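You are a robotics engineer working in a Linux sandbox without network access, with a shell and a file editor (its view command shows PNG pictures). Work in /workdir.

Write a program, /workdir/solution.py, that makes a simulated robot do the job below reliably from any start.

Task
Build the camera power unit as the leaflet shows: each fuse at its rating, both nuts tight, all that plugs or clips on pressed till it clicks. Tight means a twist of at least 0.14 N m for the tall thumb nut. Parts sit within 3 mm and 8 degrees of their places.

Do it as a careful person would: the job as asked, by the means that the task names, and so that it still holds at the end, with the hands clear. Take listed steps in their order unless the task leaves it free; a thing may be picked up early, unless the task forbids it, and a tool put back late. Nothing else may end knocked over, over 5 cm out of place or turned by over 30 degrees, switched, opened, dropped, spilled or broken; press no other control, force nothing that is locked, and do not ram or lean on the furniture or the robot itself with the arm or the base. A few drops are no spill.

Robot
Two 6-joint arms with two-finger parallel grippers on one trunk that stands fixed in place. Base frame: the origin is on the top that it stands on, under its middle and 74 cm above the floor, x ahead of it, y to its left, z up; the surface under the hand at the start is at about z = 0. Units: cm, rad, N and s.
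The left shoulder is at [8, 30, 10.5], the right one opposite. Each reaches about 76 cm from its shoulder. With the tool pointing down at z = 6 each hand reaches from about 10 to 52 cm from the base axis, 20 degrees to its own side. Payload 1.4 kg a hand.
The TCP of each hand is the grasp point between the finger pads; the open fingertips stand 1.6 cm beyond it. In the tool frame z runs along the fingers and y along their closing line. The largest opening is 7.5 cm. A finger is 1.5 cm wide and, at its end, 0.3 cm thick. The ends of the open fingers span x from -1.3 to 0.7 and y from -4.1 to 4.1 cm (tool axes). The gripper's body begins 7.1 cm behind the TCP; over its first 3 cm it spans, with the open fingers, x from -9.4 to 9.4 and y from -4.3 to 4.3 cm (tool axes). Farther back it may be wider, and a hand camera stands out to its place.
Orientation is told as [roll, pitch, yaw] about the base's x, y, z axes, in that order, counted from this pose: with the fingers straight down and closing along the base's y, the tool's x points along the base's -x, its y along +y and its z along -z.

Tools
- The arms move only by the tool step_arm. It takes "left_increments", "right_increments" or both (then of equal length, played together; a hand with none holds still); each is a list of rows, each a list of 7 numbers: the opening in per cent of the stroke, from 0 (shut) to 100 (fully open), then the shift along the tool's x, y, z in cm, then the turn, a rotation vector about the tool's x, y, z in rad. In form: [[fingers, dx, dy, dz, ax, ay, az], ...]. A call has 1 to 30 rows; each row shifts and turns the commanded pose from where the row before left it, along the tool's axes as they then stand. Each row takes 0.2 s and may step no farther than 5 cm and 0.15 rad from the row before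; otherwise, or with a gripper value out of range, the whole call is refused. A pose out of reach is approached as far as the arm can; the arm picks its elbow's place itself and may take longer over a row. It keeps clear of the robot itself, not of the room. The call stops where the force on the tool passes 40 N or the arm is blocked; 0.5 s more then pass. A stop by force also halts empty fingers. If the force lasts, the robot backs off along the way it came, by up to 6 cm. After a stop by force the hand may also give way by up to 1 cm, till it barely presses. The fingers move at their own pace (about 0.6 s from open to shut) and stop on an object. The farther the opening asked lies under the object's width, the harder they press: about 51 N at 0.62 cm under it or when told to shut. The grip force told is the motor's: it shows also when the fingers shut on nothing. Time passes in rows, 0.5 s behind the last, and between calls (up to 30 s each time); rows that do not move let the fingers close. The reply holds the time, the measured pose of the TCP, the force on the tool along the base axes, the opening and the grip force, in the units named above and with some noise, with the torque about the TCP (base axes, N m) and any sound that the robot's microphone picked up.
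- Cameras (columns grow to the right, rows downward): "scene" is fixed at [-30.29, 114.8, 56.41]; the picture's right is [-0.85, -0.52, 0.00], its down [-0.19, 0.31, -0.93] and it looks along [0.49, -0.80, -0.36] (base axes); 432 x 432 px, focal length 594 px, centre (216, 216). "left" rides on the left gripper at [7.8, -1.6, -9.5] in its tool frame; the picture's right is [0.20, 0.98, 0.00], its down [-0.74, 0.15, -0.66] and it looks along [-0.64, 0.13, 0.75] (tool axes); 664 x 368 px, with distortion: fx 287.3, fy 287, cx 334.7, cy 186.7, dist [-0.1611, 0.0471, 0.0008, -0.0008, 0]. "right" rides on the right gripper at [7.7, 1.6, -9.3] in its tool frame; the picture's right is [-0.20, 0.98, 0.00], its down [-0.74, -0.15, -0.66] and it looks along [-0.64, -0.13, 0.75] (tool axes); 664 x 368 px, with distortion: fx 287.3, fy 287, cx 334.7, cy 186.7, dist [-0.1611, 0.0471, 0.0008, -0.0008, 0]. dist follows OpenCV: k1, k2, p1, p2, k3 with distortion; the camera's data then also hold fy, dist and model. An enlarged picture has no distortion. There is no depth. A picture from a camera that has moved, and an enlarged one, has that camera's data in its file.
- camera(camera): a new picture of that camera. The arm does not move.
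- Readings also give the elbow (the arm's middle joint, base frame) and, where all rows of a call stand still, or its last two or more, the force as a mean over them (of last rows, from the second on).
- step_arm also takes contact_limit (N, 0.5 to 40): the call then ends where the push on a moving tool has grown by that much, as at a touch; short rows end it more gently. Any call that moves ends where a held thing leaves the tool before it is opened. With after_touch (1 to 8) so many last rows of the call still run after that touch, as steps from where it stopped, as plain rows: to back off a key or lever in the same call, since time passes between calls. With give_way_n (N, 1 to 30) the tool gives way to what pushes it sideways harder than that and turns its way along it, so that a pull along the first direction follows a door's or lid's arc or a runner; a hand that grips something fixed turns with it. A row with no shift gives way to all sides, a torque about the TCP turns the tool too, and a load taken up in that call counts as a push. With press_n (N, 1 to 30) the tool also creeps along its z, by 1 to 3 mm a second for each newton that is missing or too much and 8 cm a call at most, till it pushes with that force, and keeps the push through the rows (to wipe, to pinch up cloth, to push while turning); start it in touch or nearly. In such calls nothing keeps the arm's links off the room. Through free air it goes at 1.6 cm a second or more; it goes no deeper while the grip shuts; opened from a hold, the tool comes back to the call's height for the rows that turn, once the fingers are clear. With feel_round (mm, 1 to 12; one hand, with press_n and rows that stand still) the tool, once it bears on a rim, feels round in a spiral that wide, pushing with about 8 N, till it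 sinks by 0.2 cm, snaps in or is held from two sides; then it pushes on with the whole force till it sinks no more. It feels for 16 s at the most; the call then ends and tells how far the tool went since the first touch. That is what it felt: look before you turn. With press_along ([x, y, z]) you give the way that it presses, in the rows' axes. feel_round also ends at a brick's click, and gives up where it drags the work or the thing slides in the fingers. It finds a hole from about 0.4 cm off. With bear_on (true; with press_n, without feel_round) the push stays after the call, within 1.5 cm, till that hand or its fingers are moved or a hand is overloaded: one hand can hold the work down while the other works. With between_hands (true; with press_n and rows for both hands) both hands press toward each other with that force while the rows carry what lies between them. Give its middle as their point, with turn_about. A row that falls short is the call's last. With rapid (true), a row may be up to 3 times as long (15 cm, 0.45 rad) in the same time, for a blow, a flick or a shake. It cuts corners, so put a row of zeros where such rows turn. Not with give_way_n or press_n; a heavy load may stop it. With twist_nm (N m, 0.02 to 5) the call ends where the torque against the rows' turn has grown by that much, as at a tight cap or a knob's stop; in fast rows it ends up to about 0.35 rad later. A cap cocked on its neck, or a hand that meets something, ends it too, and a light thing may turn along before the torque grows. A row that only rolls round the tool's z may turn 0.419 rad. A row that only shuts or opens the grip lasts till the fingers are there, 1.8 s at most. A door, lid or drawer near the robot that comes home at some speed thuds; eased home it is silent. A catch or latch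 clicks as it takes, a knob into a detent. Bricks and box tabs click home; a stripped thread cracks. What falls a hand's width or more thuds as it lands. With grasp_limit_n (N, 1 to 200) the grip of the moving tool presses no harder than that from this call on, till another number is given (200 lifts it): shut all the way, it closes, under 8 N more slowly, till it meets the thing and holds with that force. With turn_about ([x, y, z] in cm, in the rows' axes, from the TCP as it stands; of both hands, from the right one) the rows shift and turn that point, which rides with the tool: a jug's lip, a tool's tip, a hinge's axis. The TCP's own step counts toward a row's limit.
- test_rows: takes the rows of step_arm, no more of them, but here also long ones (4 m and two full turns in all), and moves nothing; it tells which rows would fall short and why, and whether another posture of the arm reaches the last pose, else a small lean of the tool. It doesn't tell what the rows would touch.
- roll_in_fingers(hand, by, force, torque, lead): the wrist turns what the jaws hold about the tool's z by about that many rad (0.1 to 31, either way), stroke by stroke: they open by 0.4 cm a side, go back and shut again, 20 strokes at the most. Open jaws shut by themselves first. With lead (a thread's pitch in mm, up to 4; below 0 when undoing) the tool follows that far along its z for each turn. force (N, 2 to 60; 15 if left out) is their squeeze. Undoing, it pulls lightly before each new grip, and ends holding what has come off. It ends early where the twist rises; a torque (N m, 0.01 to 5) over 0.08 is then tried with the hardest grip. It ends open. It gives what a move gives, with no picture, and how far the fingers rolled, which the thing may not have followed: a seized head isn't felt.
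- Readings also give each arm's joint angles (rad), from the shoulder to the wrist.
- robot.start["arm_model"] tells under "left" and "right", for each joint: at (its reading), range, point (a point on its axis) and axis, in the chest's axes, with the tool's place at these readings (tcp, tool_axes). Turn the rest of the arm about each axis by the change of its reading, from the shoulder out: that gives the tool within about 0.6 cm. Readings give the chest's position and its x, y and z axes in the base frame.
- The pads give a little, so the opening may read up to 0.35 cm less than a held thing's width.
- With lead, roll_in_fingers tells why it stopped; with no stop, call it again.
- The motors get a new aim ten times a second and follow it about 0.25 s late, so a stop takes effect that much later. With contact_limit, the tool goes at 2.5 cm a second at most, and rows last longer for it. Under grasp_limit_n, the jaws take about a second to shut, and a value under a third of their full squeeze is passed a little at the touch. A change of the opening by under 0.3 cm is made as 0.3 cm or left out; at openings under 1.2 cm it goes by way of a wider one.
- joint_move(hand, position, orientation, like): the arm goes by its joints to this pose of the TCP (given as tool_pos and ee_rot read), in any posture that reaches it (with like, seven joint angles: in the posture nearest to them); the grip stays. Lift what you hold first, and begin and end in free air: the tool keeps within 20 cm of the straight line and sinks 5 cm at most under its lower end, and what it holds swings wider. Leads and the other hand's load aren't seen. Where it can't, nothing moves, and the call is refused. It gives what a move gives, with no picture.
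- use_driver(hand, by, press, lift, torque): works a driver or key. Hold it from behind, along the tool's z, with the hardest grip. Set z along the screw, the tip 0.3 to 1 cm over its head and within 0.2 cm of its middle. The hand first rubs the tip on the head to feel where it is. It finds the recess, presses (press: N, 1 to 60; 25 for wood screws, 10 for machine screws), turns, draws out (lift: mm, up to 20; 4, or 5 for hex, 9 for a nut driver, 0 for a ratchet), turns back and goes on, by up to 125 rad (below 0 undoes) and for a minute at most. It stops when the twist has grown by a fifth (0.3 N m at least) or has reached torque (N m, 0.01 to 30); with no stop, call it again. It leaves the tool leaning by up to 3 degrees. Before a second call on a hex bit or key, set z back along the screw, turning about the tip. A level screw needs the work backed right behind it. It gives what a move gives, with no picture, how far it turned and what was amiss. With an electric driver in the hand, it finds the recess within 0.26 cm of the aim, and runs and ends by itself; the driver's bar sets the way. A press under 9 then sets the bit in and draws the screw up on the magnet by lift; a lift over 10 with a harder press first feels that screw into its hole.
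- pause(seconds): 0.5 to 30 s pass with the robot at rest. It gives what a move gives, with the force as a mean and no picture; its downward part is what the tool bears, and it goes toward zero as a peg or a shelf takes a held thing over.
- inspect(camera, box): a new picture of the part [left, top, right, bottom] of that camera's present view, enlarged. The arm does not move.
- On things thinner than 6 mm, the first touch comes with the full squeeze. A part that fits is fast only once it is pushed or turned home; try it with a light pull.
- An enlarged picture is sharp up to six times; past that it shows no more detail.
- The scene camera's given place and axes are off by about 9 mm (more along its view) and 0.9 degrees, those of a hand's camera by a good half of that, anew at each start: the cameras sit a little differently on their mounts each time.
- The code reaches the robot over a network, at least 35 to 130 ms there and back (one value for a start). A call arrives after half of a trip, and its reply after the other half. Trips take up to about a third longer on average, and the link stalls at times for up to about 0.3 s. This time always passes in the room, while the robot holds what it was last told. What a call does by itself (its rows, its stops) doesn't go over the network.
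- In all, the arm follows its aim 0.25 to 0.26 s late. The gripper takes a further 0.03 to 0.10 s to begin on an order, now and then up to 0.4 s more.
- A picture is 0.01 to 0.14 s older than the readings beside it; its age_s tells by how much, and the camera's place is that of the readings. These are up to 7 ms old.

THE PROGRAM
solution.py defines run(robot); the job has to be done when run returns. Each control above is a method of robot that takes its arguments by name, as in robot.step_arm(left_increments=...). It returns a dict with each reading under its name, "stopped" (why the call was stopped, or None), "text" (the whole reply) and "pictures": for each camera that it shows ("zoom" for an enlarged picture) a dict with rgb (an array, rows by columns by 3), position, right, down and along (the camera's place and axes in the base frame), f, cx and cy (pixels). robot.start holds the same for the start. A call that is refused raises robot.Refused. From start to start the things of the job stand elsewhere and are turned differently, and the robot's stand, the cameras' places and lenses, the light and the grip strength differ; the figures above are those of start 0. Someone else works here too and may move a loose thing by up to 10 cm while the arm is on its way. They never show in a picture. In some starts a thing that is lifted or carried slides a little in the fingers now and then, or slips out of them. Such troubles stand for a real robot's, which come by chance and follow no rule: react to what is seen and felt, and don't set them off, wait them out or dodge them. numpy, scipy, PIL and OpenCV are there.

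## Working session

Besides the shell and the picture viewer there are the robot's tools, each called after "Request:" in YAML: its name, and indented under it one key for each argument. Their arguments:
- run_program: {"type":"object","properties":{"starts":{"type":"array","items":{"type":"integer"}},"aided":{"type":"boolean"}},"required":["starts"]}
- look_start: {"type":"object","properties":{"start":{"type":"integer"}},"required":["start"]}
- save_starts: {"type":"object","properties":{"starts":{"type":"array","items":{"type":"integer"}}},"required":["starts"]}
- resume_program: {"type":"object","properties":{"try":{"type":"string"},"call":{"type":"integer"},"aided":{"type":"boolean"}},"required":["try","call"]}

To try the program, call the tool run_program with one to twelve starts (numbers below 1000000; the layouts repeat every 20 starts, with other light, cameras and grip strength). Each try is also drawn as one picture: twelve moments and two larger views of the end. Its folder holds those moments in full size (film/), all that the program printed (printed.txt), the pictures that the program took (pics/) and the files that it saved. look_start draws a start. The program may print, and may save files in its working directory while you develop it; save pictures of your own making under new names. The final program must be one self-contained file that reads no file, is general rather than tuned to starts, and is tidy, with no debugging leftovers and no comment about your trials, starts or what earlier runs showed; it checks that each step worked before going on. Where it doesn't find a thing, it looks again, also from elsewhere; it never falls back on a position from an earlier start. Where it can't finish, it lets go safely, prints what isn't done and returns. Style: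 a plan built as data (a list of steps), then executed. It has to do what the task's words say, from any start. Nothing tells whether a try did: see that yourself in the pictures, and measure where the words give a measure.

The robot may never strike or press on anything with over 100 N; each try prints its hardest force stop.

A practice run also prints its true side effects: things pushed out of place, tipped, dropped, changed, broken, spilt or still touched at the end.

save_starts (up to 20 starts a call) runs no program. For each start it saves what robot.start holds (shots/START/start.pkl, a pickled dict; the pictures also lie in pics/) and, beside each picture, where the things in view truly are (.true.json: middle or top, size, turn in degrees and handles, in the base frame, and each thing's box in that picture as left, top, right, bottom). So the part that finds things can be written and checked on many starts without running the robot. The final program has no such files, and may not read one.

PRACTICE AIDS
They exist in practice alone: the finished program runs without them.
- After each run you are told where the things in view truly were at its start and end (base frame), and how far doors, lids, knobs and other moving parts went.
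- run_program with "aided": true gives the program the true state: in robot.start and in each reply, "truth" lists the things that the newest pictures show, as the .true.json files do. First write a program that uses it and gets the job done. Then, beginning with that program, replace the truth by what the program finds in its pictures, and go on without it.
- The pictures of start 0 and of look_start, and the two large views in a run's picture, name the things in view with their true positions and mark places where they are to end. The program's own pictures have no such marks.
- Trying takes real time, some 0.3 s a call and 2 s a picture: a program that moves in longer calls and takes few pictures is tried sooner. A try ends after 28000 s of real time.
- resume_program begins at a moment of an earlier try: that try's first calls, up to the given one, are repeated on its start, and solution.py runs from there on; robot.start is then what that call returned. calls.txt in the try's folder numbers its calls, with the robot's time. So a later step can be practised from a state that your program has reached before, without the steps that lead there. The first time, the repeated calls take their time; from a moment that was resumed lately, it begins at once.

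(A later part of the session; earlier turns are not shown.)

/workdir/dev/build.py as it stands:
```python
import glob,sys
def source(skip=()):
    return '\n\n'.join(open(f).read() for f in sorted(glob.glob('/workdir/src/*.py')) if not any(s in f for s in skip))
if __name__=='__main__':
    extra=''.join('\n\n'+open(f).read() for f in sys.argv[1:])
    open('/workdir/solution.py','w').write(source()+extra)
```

Request:
run_program:
  starts: [529,512,514,515,516,519]

```text
start 529: the program ran to its end; ended at 1988 s after 1357 calls; force stops 0; side effects: none; picture: runs/032_start529/film.png
truly, at the start (base frame, cm): supply module middle [49.3, 31.9, 2.3], turned -143.0 degrees; standby block battery middle [48.5, -17.6, 3.5], turned 8.0 degrees; purple blade fuse middle [38.5, 27.5, 1.2], turned -56.0 degrees; red blade fuse middle [36.0, 35.0, 1.9], turned -90.0 degrees; terminal block middle [18.8, 18.1, 0.6], turned -147.0 degrees; grey blade fuse middle [36.0, 21.5, 1.9], turned -90.0 degrees; terminal block middle [19.0, 9.5, 0.6], turned 145.0 degrees; orange blade fuse middle [32.8, 30.5, 1.2], turned -91.0 degrees; terminal block middle [41.0, 18.5, 1.5], turned 97.0 degrees; fuse guard middle [28.6, -35.0, 0.7], turned 178.0 degrees; plug-in relay middle [50.0, -1.7, 2.0], turned -120.0 degrees; round buzzer middle [42.0, -35.6, 1.4], turned 161.0 degrees; tamper contact middle [42.9, -37.7, 0.6], turned 45.0 degrees; tall thumb nut middle [49.6, 21.8, 1.8], turned 131.0 degrees; tall thumb nut middle [41.1, 22.9, 1.8], turned 19.0 degrees; battery clip middle [48.3, -25.5, 2.1], turned 8.0 degrees
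truly, at the end (base frame, cm): supply module middle [41.0, 8.7, 2.9], turned -89.0 degrees; standby block battery middle [36.5, -6.3, 4.1], turned -90.0 degrees; terminal block middle [30.6, 13.2, 3.4], turned -90.0 degrees; terminal block middle [30.7, 6.4, 3.4], turned -90.0 degrees; terminal block middle [30.7, 3.0, 3.4], turned -90.0 degrees; terminal block middle [30.6, 9.8, 3.4], turned -91.0 degrees; fuse guard middle [34.4, 8.1, 3.6], turned -90.0 degrees; plug-in relay middle [31.0, -0.8, 4.3], turned -90.0 degrees; round buzzer middle [35.1, -0.8, 3.2], turned 23.0 degrees; tamper contact middle [41.5, -0.9, 2.9], turned -92.0 degrees; tall thumb nut middle [42.2, 13.9, 3.7], turned 108.0 degrees; tall thumb nut middle [42.3, 3.7, 3.7], turned -140.0 degrees; battery clip middle [36.5, -6.4, 4.9], turned -89.0 degrees; orange t-shirt middle [46.1, 51.9, 4.6], its own corners (two of the hem, then the upper outer ends) [[50.5, 61.8, 0.2], [48.5, 58.5, 0.1], [42.1, 61.5, 3.0], [43.6, 61.6, 0.4]], the middle of its top edge [43.9, 46.0, 7.8], 12% lying open
[1988 4431] DONE cpu 208 MB 493

start 512: the program ran to its end; ended at 1787 s after 1186 calls; force stops 0; side effects: none; picture: runs/032_start512/film.png
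truly, at the start (base frame, cm): supply module middle [43.6, 32.2, 2.2], turned -164.0 degrees; standby block battery middle [32.6, -16.8, 3.5], turned 174.0 degrees; terminal block middle [23.4, 25.3, 1.5], turned 158.0 degrees; terminal block middle [37.6, -3.9, 1.5], turned -175.0 degrees; fuse guard middle [21.1, -34.7, 1.5], turned 93.0 degrees; plug-in relay middle [21.2, -16.5, 2.0], turned -84.0 degrees; round buzzer middle [34.6, -32.4, 1.9], turned -170.0 degrees; tall thumb nut middle [39.0, 20.0, 2.9], turned -90.0 degrees; tall thumb nut middle [33.0, 20.0, 2.9], turned -90.0 degrees; battery clip middle [38.8, -27.5, 2.1], turned 33.0 degrees; orange t-shirt middle [36.1, 51.9, 4.6], its own corners (two of the hem, then the upper outer ends) [[40.5, 61.8, 0.2], [38.5, 58.5, 0.1], [32.1, 61.5, 3.0], [33.6, 61.6, 0.4]], the middle of its top edge [33.9, 46.0, 7.8], 12% lying open; power unit leaflet middle [53.3, 3.0, 13.3], turned -90.0 degrees; blue job board middle [29.0, 3.0, 1.1], turned -90.0 degrees; power unit chassis middle [26.5, 3.0, 2.1], turned -90.0 degrees
truly, at the end (base frame, cm): supply module middle [31.2, 8.7, 2.9], turned -90.0 degrees; standby block battery middle [26.5, -6.4, 4.1], turned -90.0 degrees; terminal block middle [20.7, 6.5, 3.4], turned -90.0 degrees; terminal block middle [20.7, 9.9, 3.4], turned -90.0 degrees; terminal block middle [20.7, 3.1, 3.4], turned -90.0 degrees; fuse guard middle [24.5, 8.2, 3.6], turned 90.0 degrees; plug-in relay middle [21.1, -0.7, 4.3], turned -90.0 degrees; round buzzer middle [25.1, -0.7, 3.2], turned -171.0 degrees; tamper contact middle [31.5, -0.9, 2.9], turned -90.0 degrees; tall thumb nut middle [32.3, 3.7, 3.7], turned 176.0 degrees; tall thumb nut middle [32.3, 13.9, 3.7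], turned 172.0 degrees; battery clip middle [26.5, -6.3, 4.9], turned -90.0 degrees; orange t-shirt middle [36.1, 51.9, 4.6], its own corners (two of the hem, then the upper outer ends) [[40.5, 61.8, 0.2], [38.5, 58.5, 0.1], [32.1, 61.5, 3.0], [33.6, 61.6, 0.4]], the middle of its top edge [33.9, 46.0, 7.8], 12% lying open
[1787 3617] DONE terminal block*4 cpu 198 MB 573

start 514: the program ran to its end; ended at 2049 s after 1498 calls; force stops 2, the hardest at 47 N; side effects: none; picture: runs/032_start514/film.png
truly, at the start (base frame, cm): supply module middle [41.5, 30.0, 2.3], turned -90.0 degrees; standby block battery middle [40.5, -17.0, 3.5], turned -90.0 degrees; purple blade fuse middle [28.0, 28.0, 1.2], turned -143.0 degrees; terminal block middle [16.3, 8.3, 0.6], turned -143.0 degrees; red blade fuse middle [31.0, 35.0, 1.9], turned -90.0 degrees; terminal block middle [5.5, 14.7, 0.6], turned 174.0 degrees; grey blade fuse middle [28.1, 24.0, 1.2], turned 136.0 degrees; orange blade fuse middle [31.0, 30.5, 1.9], turned -90.0 degrees; terminal block middle [44.7, 12.5, 1.5], turned -2.0 degrees; fuse guard middle [25.5, -20.9, 1.6], turned 100.0 degrees; round buzzer middle [39.3, -32.3, 1.9], turned 26.0 degrees; tamper contact middle [35.7, -25.7, 1.5], turned -81.0 degrees; tall thumb nut middle [42.8, 18.1, 1.8], turned 171.0 degrees; tall thumb nut middle [38.0, 20.0, 2.9], turned -90.0 degrees; battery clip middle [46.5, -32.7, 1.7], turned 73.0 degrees; orange t-shirt middle [41.1, 51.9, 4.6], its own corners (two of the hem, then the upper outer ends) [[45.5, 61.8, 0.2], [43.5, 58.5, 0.1], [37.1, 61.5, 3.0], [38.6, 61.6, 0.4]], the middle of its top edge [38.9, 46.0, 7.8], 12% lying open
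truly, at the end (base frame, cm): supply module middle [36.0, 8.8, 2.9], turned -90.0 degrees; standby block battery middle [31.5, -6.3, 4.1], turned -90.0 degrees; terminal block middle [25.7, 6.5, 3.4], turned -91.0 degrees; terminal block middle [25.7, 3.1, 3.4], turned -90.0 degrees; terminal block middle [25.7, 9.9, 3.4], turned -90.0 degrees; fuse guard middle [29.5, 8.2, 3.6], turned -90.0 degrees; plug-in relay middle [26.0, -0.8, 4.3], turned -91.0 degrees; round buzzer middle [30.1, -0.7, 3.2], turned 10.0 degrees; tamper contact middle [36.5, -0.9, 2.9], turned -90.0 degrees; tall thumb nut middle [37.2, 13.9, 3.7], turned 106.0 degrees; tall thumb nut middle [37.3, 3.7, 3.7], turned 173.0 degrees; battery clip middle [31.5, -6.3, 4.9], turned -90.0 degrees; orange t-shirt middle [41.1, 51.9, 4.6], its own corners (two of the hem, then the upper outer ends) [[45.5, 61.8, 0.2], [43.5, 58.5, 0.1], [37.1, 61.5, 3.0], [38.6, 61.6, 0.4]], the middle of its top edge [38.9, 46.0, 7.8], 12% lying open
[2049 4723] DONE 3 A fuse*6 2 A fuse*1 cpu 204 MB 477

start 515: the program ran to its end; ended at 2205 s after 1632 calls; force stops 0; side effects: none; picture: runs/032_start515/film.png
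truly, at the start (base frame, cm): supply module middle [49.8, 27.2, 2.3], turned -147.0 degrees; standby block battery middle [46.8, -22.2, 3.5], turned -11.0 degrees; purple blade fuse middle [26.2, 19.4, 1.2], turned 156.0 degrees; terminal block middle [21.9, 13.0, 0.6], turned 66.0 degrees; red blade fuse middle [36.0, 30.0, 1.9], turned -90.0 degrees; terminal block middle [25.9, 0.1, 1.5], turned -165.0 degrees; grey blade fuse middle [34.2, 18.0, 1.2], turned -71.0 degrees; terminal block middle [32.4, 28.5, 1.5], turned 89.0 degrees; orange blade fuse middle [36.0, 25.5, 1.9], turned -90.0 degrees; terminal block middle [30.0, 16.5, 2.2], turned -90.0 degrees; fuse guard middle [38.3, -36.2, 1.6], turned -90.0 degrees; plug-in relay middle [31.8, -21.3, 2.0], turned 132.0 degrees; round buzzer middle [39.2, -26.5, 1.9], turned 39.0 degrees; tamper contact middle [43.2, -42.2, 0.6], turned -80.0 degrees; tall thumb nut middle [49.5, 9.0, 1.8], turned -108.0 degrees; tall thumb nut middle [43.0, 15.0, 2.9], turned -90.0 degrees
truly, at the end (base frame, cm): supply module middle [41.1, 3.7, 2.9], turned -90.0 degrees; standby block battery middle [36.6, -11.4, 4.1], turned -90.0 degrees; terminal block middle [30.7, 1.4, 3.4], turned -91.0 degrees; terminal block middle [30.7, 4.8, 3.4], turned -90.0 degrees; terminal block middle [30.7, -2.0, 3.4], turned -90.0 degrees; fuse guard middle [34.5, 3.1, 3.6], turned 90.0 degrees; plug-in relay middle [31.0, -5.8, 4.3], turned -90.0 degrees; round buzzer middle [35.1, -5.8, 3.2], turned 23.0 degrees; tamper contact middle [41.5, -6.0, 2.9], turned -90.0 degrees; tall thumb nut middle [42.3, -1.4, 3.7], turned -126.0 degrees; tall thumb nut middle [42.3, 8.8, 3.7], turned 170.0 degrees; battery clip middle [36.5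, -11.4, 4.9], turned -90.0 degrees; orange t-shirt middle [46.1, 46.9, 4.6], its own corners (two of the hem, then the upper outer ends) [[50.5, 56.8, 0.2], [48.5, 53.5, 0.1], [42.1, 56.5, 3.0], [43.6, 56.6, 0.4]], the middle of its top edge [43.9, 41.0, 7.8], 12% lying open
[2205 5136] DONE 3 A fuse*4 10 A fuse*1 2 A fuse*4 cpu 218 MB 491

start 516: the program ran to its end; ended at 2029 s after 1392 calls; force stops 0; side effects: none; picture: runs/032_start516/film.png
truly, at the start (base frame, cm): supply module middle [51.8, 27.4, 2.3], turned 75.0 degrees; standby block battery middle [45.5, -22.0, 3.5], turned -90.0 degrees; purple blade fuse middle [26.1, 22.8, 1.2], turned -64.0 degrees; red blade fuse middle [36.0, 30.0, 1.9], turned -90.0 degrees; terminal block middle [22.5, 0.9, 0.6], turned -161.0 degrees; terminal block middle [32.8, 33.0, 1.5], turned 117.0 degrees; orange blade fuse middle [33.9, 27.2, 1.2], turned 5.0 degrees; terminal block middle [41.1, 18.6, 1.5], turned 163.0 degrees; fuse guard middle [29.0, -27.5, 2.4], turned -90.0 degrees; plug-in relay middle [48.5, -14.4, 2.0], turned -11.0 degrees; round buzzer middle [25.7, -33.0, 1.9], turned 71.0 degrees; tamper contact middle [33.7, -41.3, 0.6], turned -172.0 degrees; tall thumb nut middle [49.0, 15.0, 2.9], turned -90.0 degrees; tall thumb nut middle [43.0, 15.0, 2.9], turned -90.0 degrees; battery clip middle [49.4, -33.8, 2.1], turned -14.0 degrees; orange t-shirt middle [46.1, 46.9, 4.6], its own corners (two of the hem, then the upper outer ends) [[50.5, 56.8, 0.2], [48.5, 53.5, 0.1], [42.1, 56.5, 3.0], [43.6, 56.6, 0.4]], the middle of its top edge [43.9, 41.0, 7.8], 12% lying open
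truly, at the end (base frame, cm): supply module middle [41.1, 3.7, 2.9], turned -90.0 degrees; standby block battery middle [36.6, -11.4, 4.1], turned -90.0 degrees; terminal block middle [30.7, -2.0, 3.4], turned -90.0 degrees; fuse guard middle [34.5, 3.1, 3.6], turned -90.0 degrees; plug-in relay middle [31.1, -5.9, 4.4], turned -91.0 degrees; round buzzer middle [35.1, -5.8, 3.2], turned 54.0 degrees; tamper contact middle [41.5, -6.0, 2.9], turned -93.0 degrees; tall thumb nut middle [42.3, -1.4, 3.7], turned -147.0 degrees; tall thumb nut middle [42.3, 8.8, 3.7], turned -175.0 degrees; battery clip middle [36.5, -11.4, 4.9], turned 90.0 degrees; orange t-shirt middle [46.1, 46.9, 4.6], its own corners (two of the hem, then the upper outer ends) [[50.5, 56.8, 0.2], [48.5, 53.5, 0.1], [42.1, 56.5, 3.0], [43.6, 56.6, 0.4]], the middle of its top edge [43.9, 41.0, 7.8], 12% lying open
[2029 4307] DONE relay*4 2 A fuse*1 cpu 234 MB 499

start 519: the program ran to its end; ended at 1975 s after 1394 calls; force stops 0; side effects: none; picture: runs/032_start519/film.png
truly, at the start (base frame, cm): supply module middle [45.0, 30.9, 2.3], turned 167.0 degrees; standby block battery middle [45.5, -22.0, 3.5], turned -90.0 degrees; terminal block middle [33.7, 31.2, 1.5], turned -99.0 degrees; red blade fuse middle [34.6, 28.2, 1.2], turned -121.0 degrees; terminal block middle [13.5, 9.2, 0.6], turned -150.0 degrees; grey blade fuse middle [39.7, 18.2, 1.2], turned 94.0 degrees; terminal block middle [19.0, 1.6, 0.6], turned 113.0 degrees; orange blade fuse middle [33.7, 24.5, 1.2], turned -104.0 degrees; terminal block middle [50.2, -3.5, 1.5], turned 175.0 degrees; fuse guard middle [29.2, -37.5, 1.6], turned -60.0 degrees; plug-in relay middle [50.2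, -12.2, 2.0], turned -115.0 degrees; round buzzer middle [38.7, -32.3, 1.9], turned 127.0 degrees; tamper contact middle [28.5, -28.0, 1.5], turned 68.0 degrees; tall thumb nut middle [47.7, 17.8, 1.8], turned -167.0 degrees; tall thumb nut middle [43.0, 15.0, 2.9], turned -90.0 degrees; battery clip middle [47.7, -34.3, 2.1], turned -33.0 degrees
truly, at the end (base frame, cm): supply module middle [41.0, 3.7, 2.9], turned -90.0 degrees; standby block battery middle [36.5, -11.4, 4.1], turned -90.0 degrees; terminal block middle [30.7, 1.4, 3.4], turned -90.0 degrees; terminal block middle [30.7, -2.0, 3.4], turned -90.0 degrees; fuse guard middle [34.5, 3.1, 3.6], turned -90.0 degrees; plug-in relay middle [31.0, -5.8, 4.3], turned -90.0 degrees; round buzzer middle [35.1, -5.8, 3.2], turned 128.0 degrees; tamper contact middle [41.5, -6.0, 2.9], turned -90.0 degrees; tall thumb nut middle [42.3, -1.4, 3.7], turned -132.0 degrees; tall thumb nut middle [42.3, 8.8, 3.7], turned -176.0 degrees; battery clip middle [36.5, -11.4, 4.9], turned 90.0 degrees; orange t-shirt middle [46.1, 46.8, 4.5], its own corners (two of the hem, then the upper outer ends) [[50.5, 56.8, 0.2], [48.5, 53.5, 0.1], [42.1, 56.5, 3.0], [43.6, 56.6, 0.4]], the middle of its top edge [43.9, 40.9, 7.8], 12% lying open
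[1975 4423] DONE 3 A fuse*1 cpu 235 MB 536
```

```bash
cd /workdir; ls runs | tail -8; for d in runs/032_start*; do echo $d snaps=$(grep -c 'heard: snap' $d/log.txt) pop=$(grep -c 'pop' $d/log.txt) thud=$(grep -c 'thud' $d/log.txt); grep PRINT $d/log.txt | grep -v "in place" | cut -c1-200 | head -12; done
```

```text
031_start509
031_start511
032_start512
032_start514
032_start515
032_start516
032_start519
032_start529
runs/032_start512 snaps=13 pop=0 thud=0
[1461 2982] PRINT terminal block: no free way for the left arm
[1483 3017] PRINT terminal block: the left arm was stopped on its way: None
[1500 3047] PRINT terminal block: the left arm was stopped on its way: None
runs/032_start514 snaps=13 pop=0 thud=0
[1000 2269] PRINT 3 A fuse: it does not lie where it was seen
[1197 2864] PRINT 3 A fuse: it does not go in
[1236 2927] PRINT 3 A fuse: the grip missed it
[1295 3010] PRINT 3 A fuse: the grip missed it
[1437 3342] PRINT 2 A fuse: the grip missed it
runs/032_start515 snaps=13 pop=0 thud=0
[1157 2657] PRINT 3 A fuse: it does not go in
[1169 2681] PRINT 3 A fuse: there is no room to grip it or to shove it
[1384 3422] PRINT 10 A fuse: it does not go in
[1555 3815] PRINT 2 A fuse: it does not click
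[1570 3833] PRINT 2 A fuse: it does not lie where it was seen
[1600 3873] PRINT 2 A fuse: the left arm does not reach there
runs/032_start516 snaps=13 pop=0 thud=0
[ 744 1638] PRINT relay: something has been moved
[ 782 1690] PRINT relay: it does not lie where it was seen
[1151 2407] PRINT 2 A fuse: it does not lie where it was seen
runs/032_start519 snaps=13 pop=0 thud=0
[1012 2272] PRINT 3 A fuse: it does not lie where it was seen
runs/032_start529 snaps=13 pop=1 thud=0
```

```bash
cd /workdir; cat dev/final.py
```

```text
"""Build the tidy solution: python3 final.py [out]"""
import ast,sys,re,builtins
from build import source
def strip(src):
    t=ast.parse(src);lines=src.split('\n');drop=set()
    for n in ast.walk(t):
        if isinstance(n,ast.Expr) and isinstance(n.value,ast.Call) and getattr(n.value.func,'id',None) in('note','keep') \
           or isinstance(n,ast.FunctionDef) and n.name in('note','keep','said') \
           or isinstance(n,ast.Assign) and getattr(n.targets[0],'id',None)=='KEPT':
            drop|=set(range(n.lineno-1,n.end_lineno))
    drop|={i for i,l in enumerate(lines) if l.endswith('# dev')}
    s='\n'.join(l for i,l in enumerate(lines) if i not in drop)
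    return re.sub(r'\n{4,}','\n\n\n',s).rstrip('\n')+'\n'
def lint(src):
    t=ast.parse(src)
    used={n.id for n in ast.walk(t) if isinstance(n,ast.Name) and isinstance(n.ctx,ast.Load)}|{n.attr for n in ast.walk(t) if isinstance(n,ast.Attribute) and isinstance(n.ctx,ast.Load)}
    defined=set(dir(builtins))
    for n in ast.walk(t):
        if isinstance(n,(ast.FunctionDef,ast.ClassDef)):
            defined.add(n.name)
            if n.name not in used and not n.name.startswith('__') and n.name!='run': print('unused def',n.name)
        elif isinstance(n,ast.Name) and isinstance(n.ctx,ast.Store): defined.add(n.id)
        elif isinstance(n,ast.arg): defined.add(n.arg)
        elif isinstance(n,ast.alias): defined.add((n.asname or n.name).split('.')[0])
        elif isinstance(n,ast.ExceptHandler) and n.name: defined.add(n.name)
        if isinstance(n,ast.Attribute) and isinstance(n.ctx,ast.Store) and n.attr not in used: print('unused attr',n.attr)
        if isinstance(n,ast.FunctionDef):
            loads={m.id for m in ast.walk(n) if isinstance(m,ast.Name) and isinstance(m.ctx,ast.Load)}
            x={m.id for m in ast.walk(n) if isinstance(m,ast.Name) and isinstance(m.ctx,ast.Store)}|{a.arg for a in n.args.args}
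            x-=loads|{'_','self'}
            if x: print('unused in',n.name,x)
    print('undefined',{n.id for n in ast.walk(t) if isinstance(n,ast.Name) and n.id not in defined})
    print('unused globals',[m.id for n in t.body if isinstance(n,ast.Assign) for m in ast.walk(n) if isinstance(m,ast.Name) and isinstance(m.ctx,ast.Store) and m.id not in used])
    L=src.split('\n');print(len(L),'lines; over 140:',sum(len(l)>140 for l in L),'over 120:',sum(len(l)>120 for l in L))
if __name__=='__main__':
    s=strip(source());lint(s);open(sys.argv[1] if sys.argv[1:] else '/workdir/solution.py','w').write(s)
```

```bash
cd /workdir; grep -n 'pop' runs/032_start529/log.txt | cut -c1-260; echo; grep -n 'heard' runs/032_start516/log.txt | cut -c1-160; ls runs/032_start516; cd dev; python3 final.py /workdir/dev/tidy.py
```

```text
505:[1266 2688] said left heard: pop step_arm

283:[ 907 1906] said left heard: snap step_arm
309:[ 947 1978] said right heard: snap step_arm
343:[1022 2119] said left heard: snap step_arm
390:[1095 2279] said left heard: snap step_arm
415:[1135 2379] said left heard: snap step_arm
483:[1250 2614] said left heard: snap step_arm
557:[1367 2893] said left heard: snap step_arm
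643:[1521 3304] said left heard: snap step_arm
684:[1610 3482] said right heard: snap step_arm
718:[1690 3632] said right heard: snap step_arm
768:[1776 3792] said left heard: snap step_arm
805:[1853 3942] said right heard: snap step_arm
920:[2021 4294] said right heard: snap step_arm
calls.txt
film
film.png
kept.pkl
log.txt
pics
printed.txt
solution.py
survey.pkl
views.pkl
undefined set()
unused globals []
2661 lines; over 140: 13 over 120: 123
```

```bash
cd /workdir; sed -n '470,530p' runs/032_start529/log.txt | cut -c1-210; grep -n 'heard' runs/032_start529/log.txt | cut -c1-100
```

```text
[1219 2538] line up [ 0.07 -0.01 -0.04] [ 0.12 0.03 -0.12 -0. -0. 0.01]
[1220 2543] bear 0.1 0 0.0 -> [-0.14 0.12 0.53 0. 0. 0.01] [1.5, -2.3, 7.0]
[1220 2544] in hand 10 A fuse 0.29 174 [ 0. 0. -0.] [-0.01 -0. 0. ] gap 0.46
[1220 2544] stands at [-0.04 0.13 0.54 0. 0.01 0. ] sight [-0.13 0.46 0.88] rest 0.5
[1221 2550] pushed 9 0 [ 0.05 -0.12 0.47] [-0. -0.01 0.01] [-1.8, 0.4, 8.5]
[1223 2556] pushed 16 0 [ 0.06 -0.09 0.38] [-0. -0. 0.02] [-0.2, 0.1, 15.0]
[1223 2562] said left heard: snap step_arm
[1224 2562] pushed 22 0 [ 0.1 -0.08 -0.04] [-0. -0. 0.02] [-0.4, 1.7, 20.1]
[1228 2572] PRINT 10 A fuse: in place
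[1228 2572] ===== 2 A fuse call 751
[1228 2573] plan 2 A fuse ((1.94), [('l', True, 0.7, 0.72)])
[1233 2578] anchor left 0.44 304 [-0.02 0.05 0.01 0. -0. -0. ]
[1233 2579] sight 2 A fuse 0.61 288 [ 0.05 0.05 -0.13] [-0.01 0.02 0.01]
[1238 2584] at part [ 0.01 0.04 0.13 -0. -0. 0. ] [0.0, 0.5, 0.5]
[1239 2585] gripped 0.46 0.52 56.7
[1241 2591] in hand 2 A fuse 0.27 223 [-0.05 -0.01 -0.03] [-0.01 -0. 0.02] gap 0.46
[1244 2598] anchor left 0.42 484 [ 0.1 0.01 -0.02 0. -0. -0. ]
[1244 2600] in hand 2 A fuse 0.3 223 [-0.01 -0.01 -0. ] [0. 0. 0.02] gap 0.46
[1246 2606] in hand 2 A fuse 0.26 224 [ 0. -0.02 -0. ] [0. 0. 0.02] gap 0.46
[1246 2606] line up [0.03 0.03 0.18] [-0.03 -0. 0.15 0. 0. -0.03]
[1248 2613] in hand 2 A fuse 0.27 224 [-0.01 -0. 0. ] [-0.01 -0.01 0. ] gap 0.46
[1248 2613] line up [-0.02 -0.03 -0.04] [-0.11 -0.1 -0.1 -0.02 -0. -0. ]
[1250 2619] in hand 2 A fuse 0.26 222 [-0. 0. -0.] [-0. -0. -0.] gap 0.46
[1250 2619] line up [0.08 0.03 0.01] [ 0.01 -0. -0.01 -0. 0. 0.01]
[1251 2623] bear 0.1 0 0.0 -> [ 0.05 -0. 0.64 0. -0.01 -0. ] [3.1, -2.2, 7.6]
[1251 2624] in hand 2 A fuse 0.28 222 [ 0. -0. -0.] [ 0. -0. 0.] gap 0.46
[1251 2624] stands at [-0.02 -0.01 0.65 0. -0.01 -0. ] sight [-0.16 0.64 0.75] rest 0.5
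[1252 2630] pushed 9 0 [-0.03 0.01 0.54] [ 0. -0.01 -0.01] [-0.8, 2.5, 7.8]
[1254 2635] pushed 16 0 [-0.01 0.03 0.53] [ 0. -0.01 -0.01] [0.7, 0.4, 17.3]
[1255 2640] pushed 22 0 [-0.02 0.03 0.52] [ 0. -0.01 -0.01] [-1.0, 0.4, 21.5]
[1256 2645] pushed 26 0 [-0.03 -0. 0.5 ] [ 0.01 -0.01 -0.01] [-1.8, 2.3, 25.2]
[1258 2652] pushed 30 0 [-0.03 -0.01 0. ] [ 0.01 -0.01 -0.03] [-1.6, 1.0, 24.0]
[1262 2665] pushed 30 0.05 [-0.03 -0.02 0.01] [ 0.02 -0.02 -0.03] [1.4, -2.6, 4.2]
[1263 2670] pushed 34 0 [-0.03 -0.03 0.01] [ 0.01 -0.01 -0.03] [-0.4, -1.4, 7.2]
[1266 2683] pushed 34 0.04 [-0.04 -0.02 -0. ] [ 0.02 -0.01 -0.03] [2.2, -3.8, 9.6]
[1266 2688] said left heard: pop step_arm
[1268 2689] in hand 2 A fuse 0.4 224 [-0.02 0. -0.01] [ 0.01 -0. 0. ] gap 0.46
[1268 2689] stands at [ 1.34 -1.33 6.16 -0.09 -0.13 -0.03] sight [-0.23 0.71 0.67] rest 0.5
[1272 2696] in hand 2 A fuse 0.28 203 [-0.02 -0. -0.01] [ 0. -0.02 0.01] gap 0.46
[1274 2700] in hand 2 A fuse 0.42 215 [ 0.02 -0. 0.01] [-0. 0.01 -0.01] gap 0.46
[1274 2700] line up [ 1.18 -0.6 6.12] [ 1.12 -0.55 6.04 -0.05 -0.13 0. ]
[1276 2704] in hand 2 A fuse 0.35 222 [0.01 0.01 0. ] [-0. 0. -0.02] gap 0.46
[1276 2704] line up [ 0.93 -0.72 3.68] [ 0.86 -0.77 3.65 -0.07 -0.07 0.02]
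[1278 2709] in hand 2 A fuse 0.29 221 [ 0. -0.01 0. ] [-0. 0. 0.01] gap 0.46
[1278 2709] line up [ 0.23 -0.04 1.26] [ 0.13 -0.13 1.23 -0.02 -0.03 -0. ]
[1280 2716] in hand 2 A fuse 0.28 223 [ 0. -0. 0.] [0. 0. 0.] gap 0.46
[1280 2716] line up [-0.11 0.04 -0.17] [-0.2 -0.01 -0.2 0.01 0. 0. ]
[1281 2720] bear 0.1 0 0.0 -> [ 0.15 -0.04 0.67 -0. -0.01 -0. ] [2.8, -1.9, 3.0]
[1281 2721] in hand 2 A fuse 0.29 222 [-0.01 0.01 -0. ] [-0. -0.01 0. ] gap 0.46
[1281 2721] stands at [-0.02 -0.17 0.67 -0.01 -0.01 -0. ] sight [-0.16 0.64 0.75] rest 0.5
[1283 2726] in hand 2 A fuse 0.25 223 [-0.01 -0. -0. ] [ 0. -0.01 0. ] gap 0.46
[1284 2732] in hand 2 A fuse 0.3 221 [ 0.02 -0.01 0. ] [ 0. 0.01 -0. ] gap 0.46
[1284 2732] line up [ 0.05 -0.04 0.23] [0.04 0.01 0.18 0. 0. 0.01]
[1286 2739] in hand 2 A fuse 0.29 221 [-0. 0.01 -0. ] [-0. 0. -0.] gap 0.46
[1286 2739] line up [ 0.04 -0.03 -0.01] [-0.06 -0.05 -0.03 0. -0. -0. ]
[1288 2745] in hand 2 A fuse 0.3 221 [0. 0. 0.] [-0. 0. -0.] gap 0.46
[1288 2745] line up [-0.08 -0.06 -0.03] [-0.14 -0.07 -0.06 -0. 0. 0. ]
[1290 2753] in hand 2 A fuse 0.3 220 [-0. -0. 0.] [ 0. -0. 0.] gap 0.46
[1290 2753] line up [ 0.07 0.01 -0.03] [-0.01 0.06 -0.13 0. 0. 0. ]
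[1291 2758] bear 0.1 0 0.0 -> [ 0.04 0.09 0.57 0. -0. 0. ] [2.6, -1.6, 3.3]
[1291 2759] in hand 2 A fuse 0.3 216 [-0. 0.01 0. ] [-0. -0. -0.01] gap 0.46
319:[ 923 1897] said right heard: snap step_arm
353:[1000 2040] said left heard: snap step_arm
387:[1079 2178] said left heard: snap step_arm
451:[1181 2464] said right heard: snap step_arm
476:[1223 2562] said left heard: snap step_arm
505:[1266 2688] said left heard: pop step_arm
556:[1325 2913] said left heard: snap step_arm
624:[1447 3282] said right heard: snap step_arm
688:[1555 3579] said left heard: snap step_arm
729:[1630 3715] said left heard: snap step_arm
760:[1701 3855] said right heard: snap step_arm
790:[1784 4004] said left heard: snap step_arm
824:[1866 4175] said right heard: snap step_arm
885:[1977 4415] said left heard: snap step_arm
```

```bash
cd /workdir; sed -n '255,290p' runs/032_start516/log.txt | cut -c1-200
```

```text
[ 840 1766] examine relay [(1.18), (1.04), (1.0)] [(1.32), (1.12), (0.78)] 0.54 0.67
[ 840 1777] plan relay ((10.63), [('r', False, 0.51, 0.51), ('r', False, 0.8, 0.8), ('r', True, 0.15, 0.99), ('r', True, 0.62, 0.62)])
[ 840 1777] with handover 6.59 2
[ 858 1794] anchor right 0.42 569 [-0.12 -0.03 0.06 -0. 0. 0. ]
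[ 858 1795] sight relay 0.36 754 [ 0.02 -0.02 -0.07] [0. 0. 0.]
[ 863 1800] at part [ 0.01 0.04 0.03 0.01 -0. 0. ] [-0.2, -0.4, 1.3]
[ 864 1802] gripped 2.67 2.75 56.9
[ 865 1805] in hand relay 0.35 740 [0.01 0.03 0.09] [-0.01 -0. -0. ] gap 2.67
[ 871 1815] anchor right 0.0 0 [0. 0. 0. 0. 0. 0.]
[ 871 1816] in hand relay 0.36 739 [-0. -0.02 0.02] [0. 0.01 0.01] gap 2.67
[ 877 1825] anchor left 0.42 762 [ 0.08 0.11 0.09 -0. 0. 0. ]
[ 877 1827] sight relay 0.24 800 [ 0.13 0.07 -0.07] [-0. 0. 0.01]
[ 883 1837] at part [ 0.04 -0.1 0.11 0. -0. -0. ] over
[ 884 1838] gripped 2.67 2.75 57.4
[ 887 1844] in hand relay 0.23 624 [-0.05 -0.07 0.13] [-0.01 -0.05 0. ] gap 2.67
[ 897 1862] anchor left 0.46 750 [-0.01 0.01 -0.02 -0. 0. -0. ]
[ 897 1864] in hand relay 0.26 627 [-0.02 0.02 -0.01] [-0. 0. -0.01] gap 2.67
[ 899 1870] in hand relay 0.22 626 [-0. -0. 0.01] [0. 0. 0.] gap 2.67
[ 899 1870] line up [ 0.09 0.08 -0.34] [ 0. 0.09 -0.39 0.01 0.01 -0. ]
[ 901 1877] in hand relay 0.2 625 [-0.01 0.01 0.01] [-0. -0. -0.] gap 2.67
[ 901 1877] line up [-0.12 -0.02 -0.01] [-0.23 -0.06 0.04 0. -0. -0. ]
[ 903 1883] in hand relay 0.22 630 [-0. -0. 0.01] [ 0. 0. -0.] gap 2.67
[ 903 1883] line up [ 0.05 -0. 0.04] [-0.02 -0.02 0.08 -0. 0. 0. ]
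[ 904 1888] bear 0.08 0 0.0 -> [ 0.14 0.03 0.6 -0. -0.01 0. ] [7.3, -7.7, 3.5]
[ 904 1889] in hand relay 0.21 634 [-0.01 0. 0.01] [ 0. -0. 0.] gap 2.67
[ 904 1889] stands at [ 0. -0.04 0.61 -0.01 -0.01 0. ] sight [-0.13 0.7 0.7 ] rest 0.4
[ 906 1895] pushed 9 0 [-0. -0.03 0.55] [ 0. -0.01 0. ] [-0.3, 0.3, 6.9]
[ 907 1901] pushed 16 0 [-0. -0.04 0.41] [ 0.01 -0.01 0. ] [-0.6, 0.7, 12.2]
[ 907 1906] said left heard: snap step_arm
[ 909 1906] pushed 22 0 [0.12 0.08 0.01] [ 0.01 -0.02 0. ] [0.1, -0.3, 18.4]
[ 913 1915] PRINT relay: in place
[ 913 1915] ===== buzzer call 472
[ 921 1924] anchor right 0.53 644 [-0.11 0.02 -0.01 0. -0. 0. ]
[ 921 1925] examine buzzer [(1.94), (1.46), (1.42)] [(1.65), (1.14), (1.12)] 0.51 1.21
[ 921 1926] plan buzzer ((2.24), [('r', True, 0.72, 0.72)])
[ 926 1930] anchor right 0.58 816 [-0.01 0.02 -0.06 0. -0. 0. ]
```

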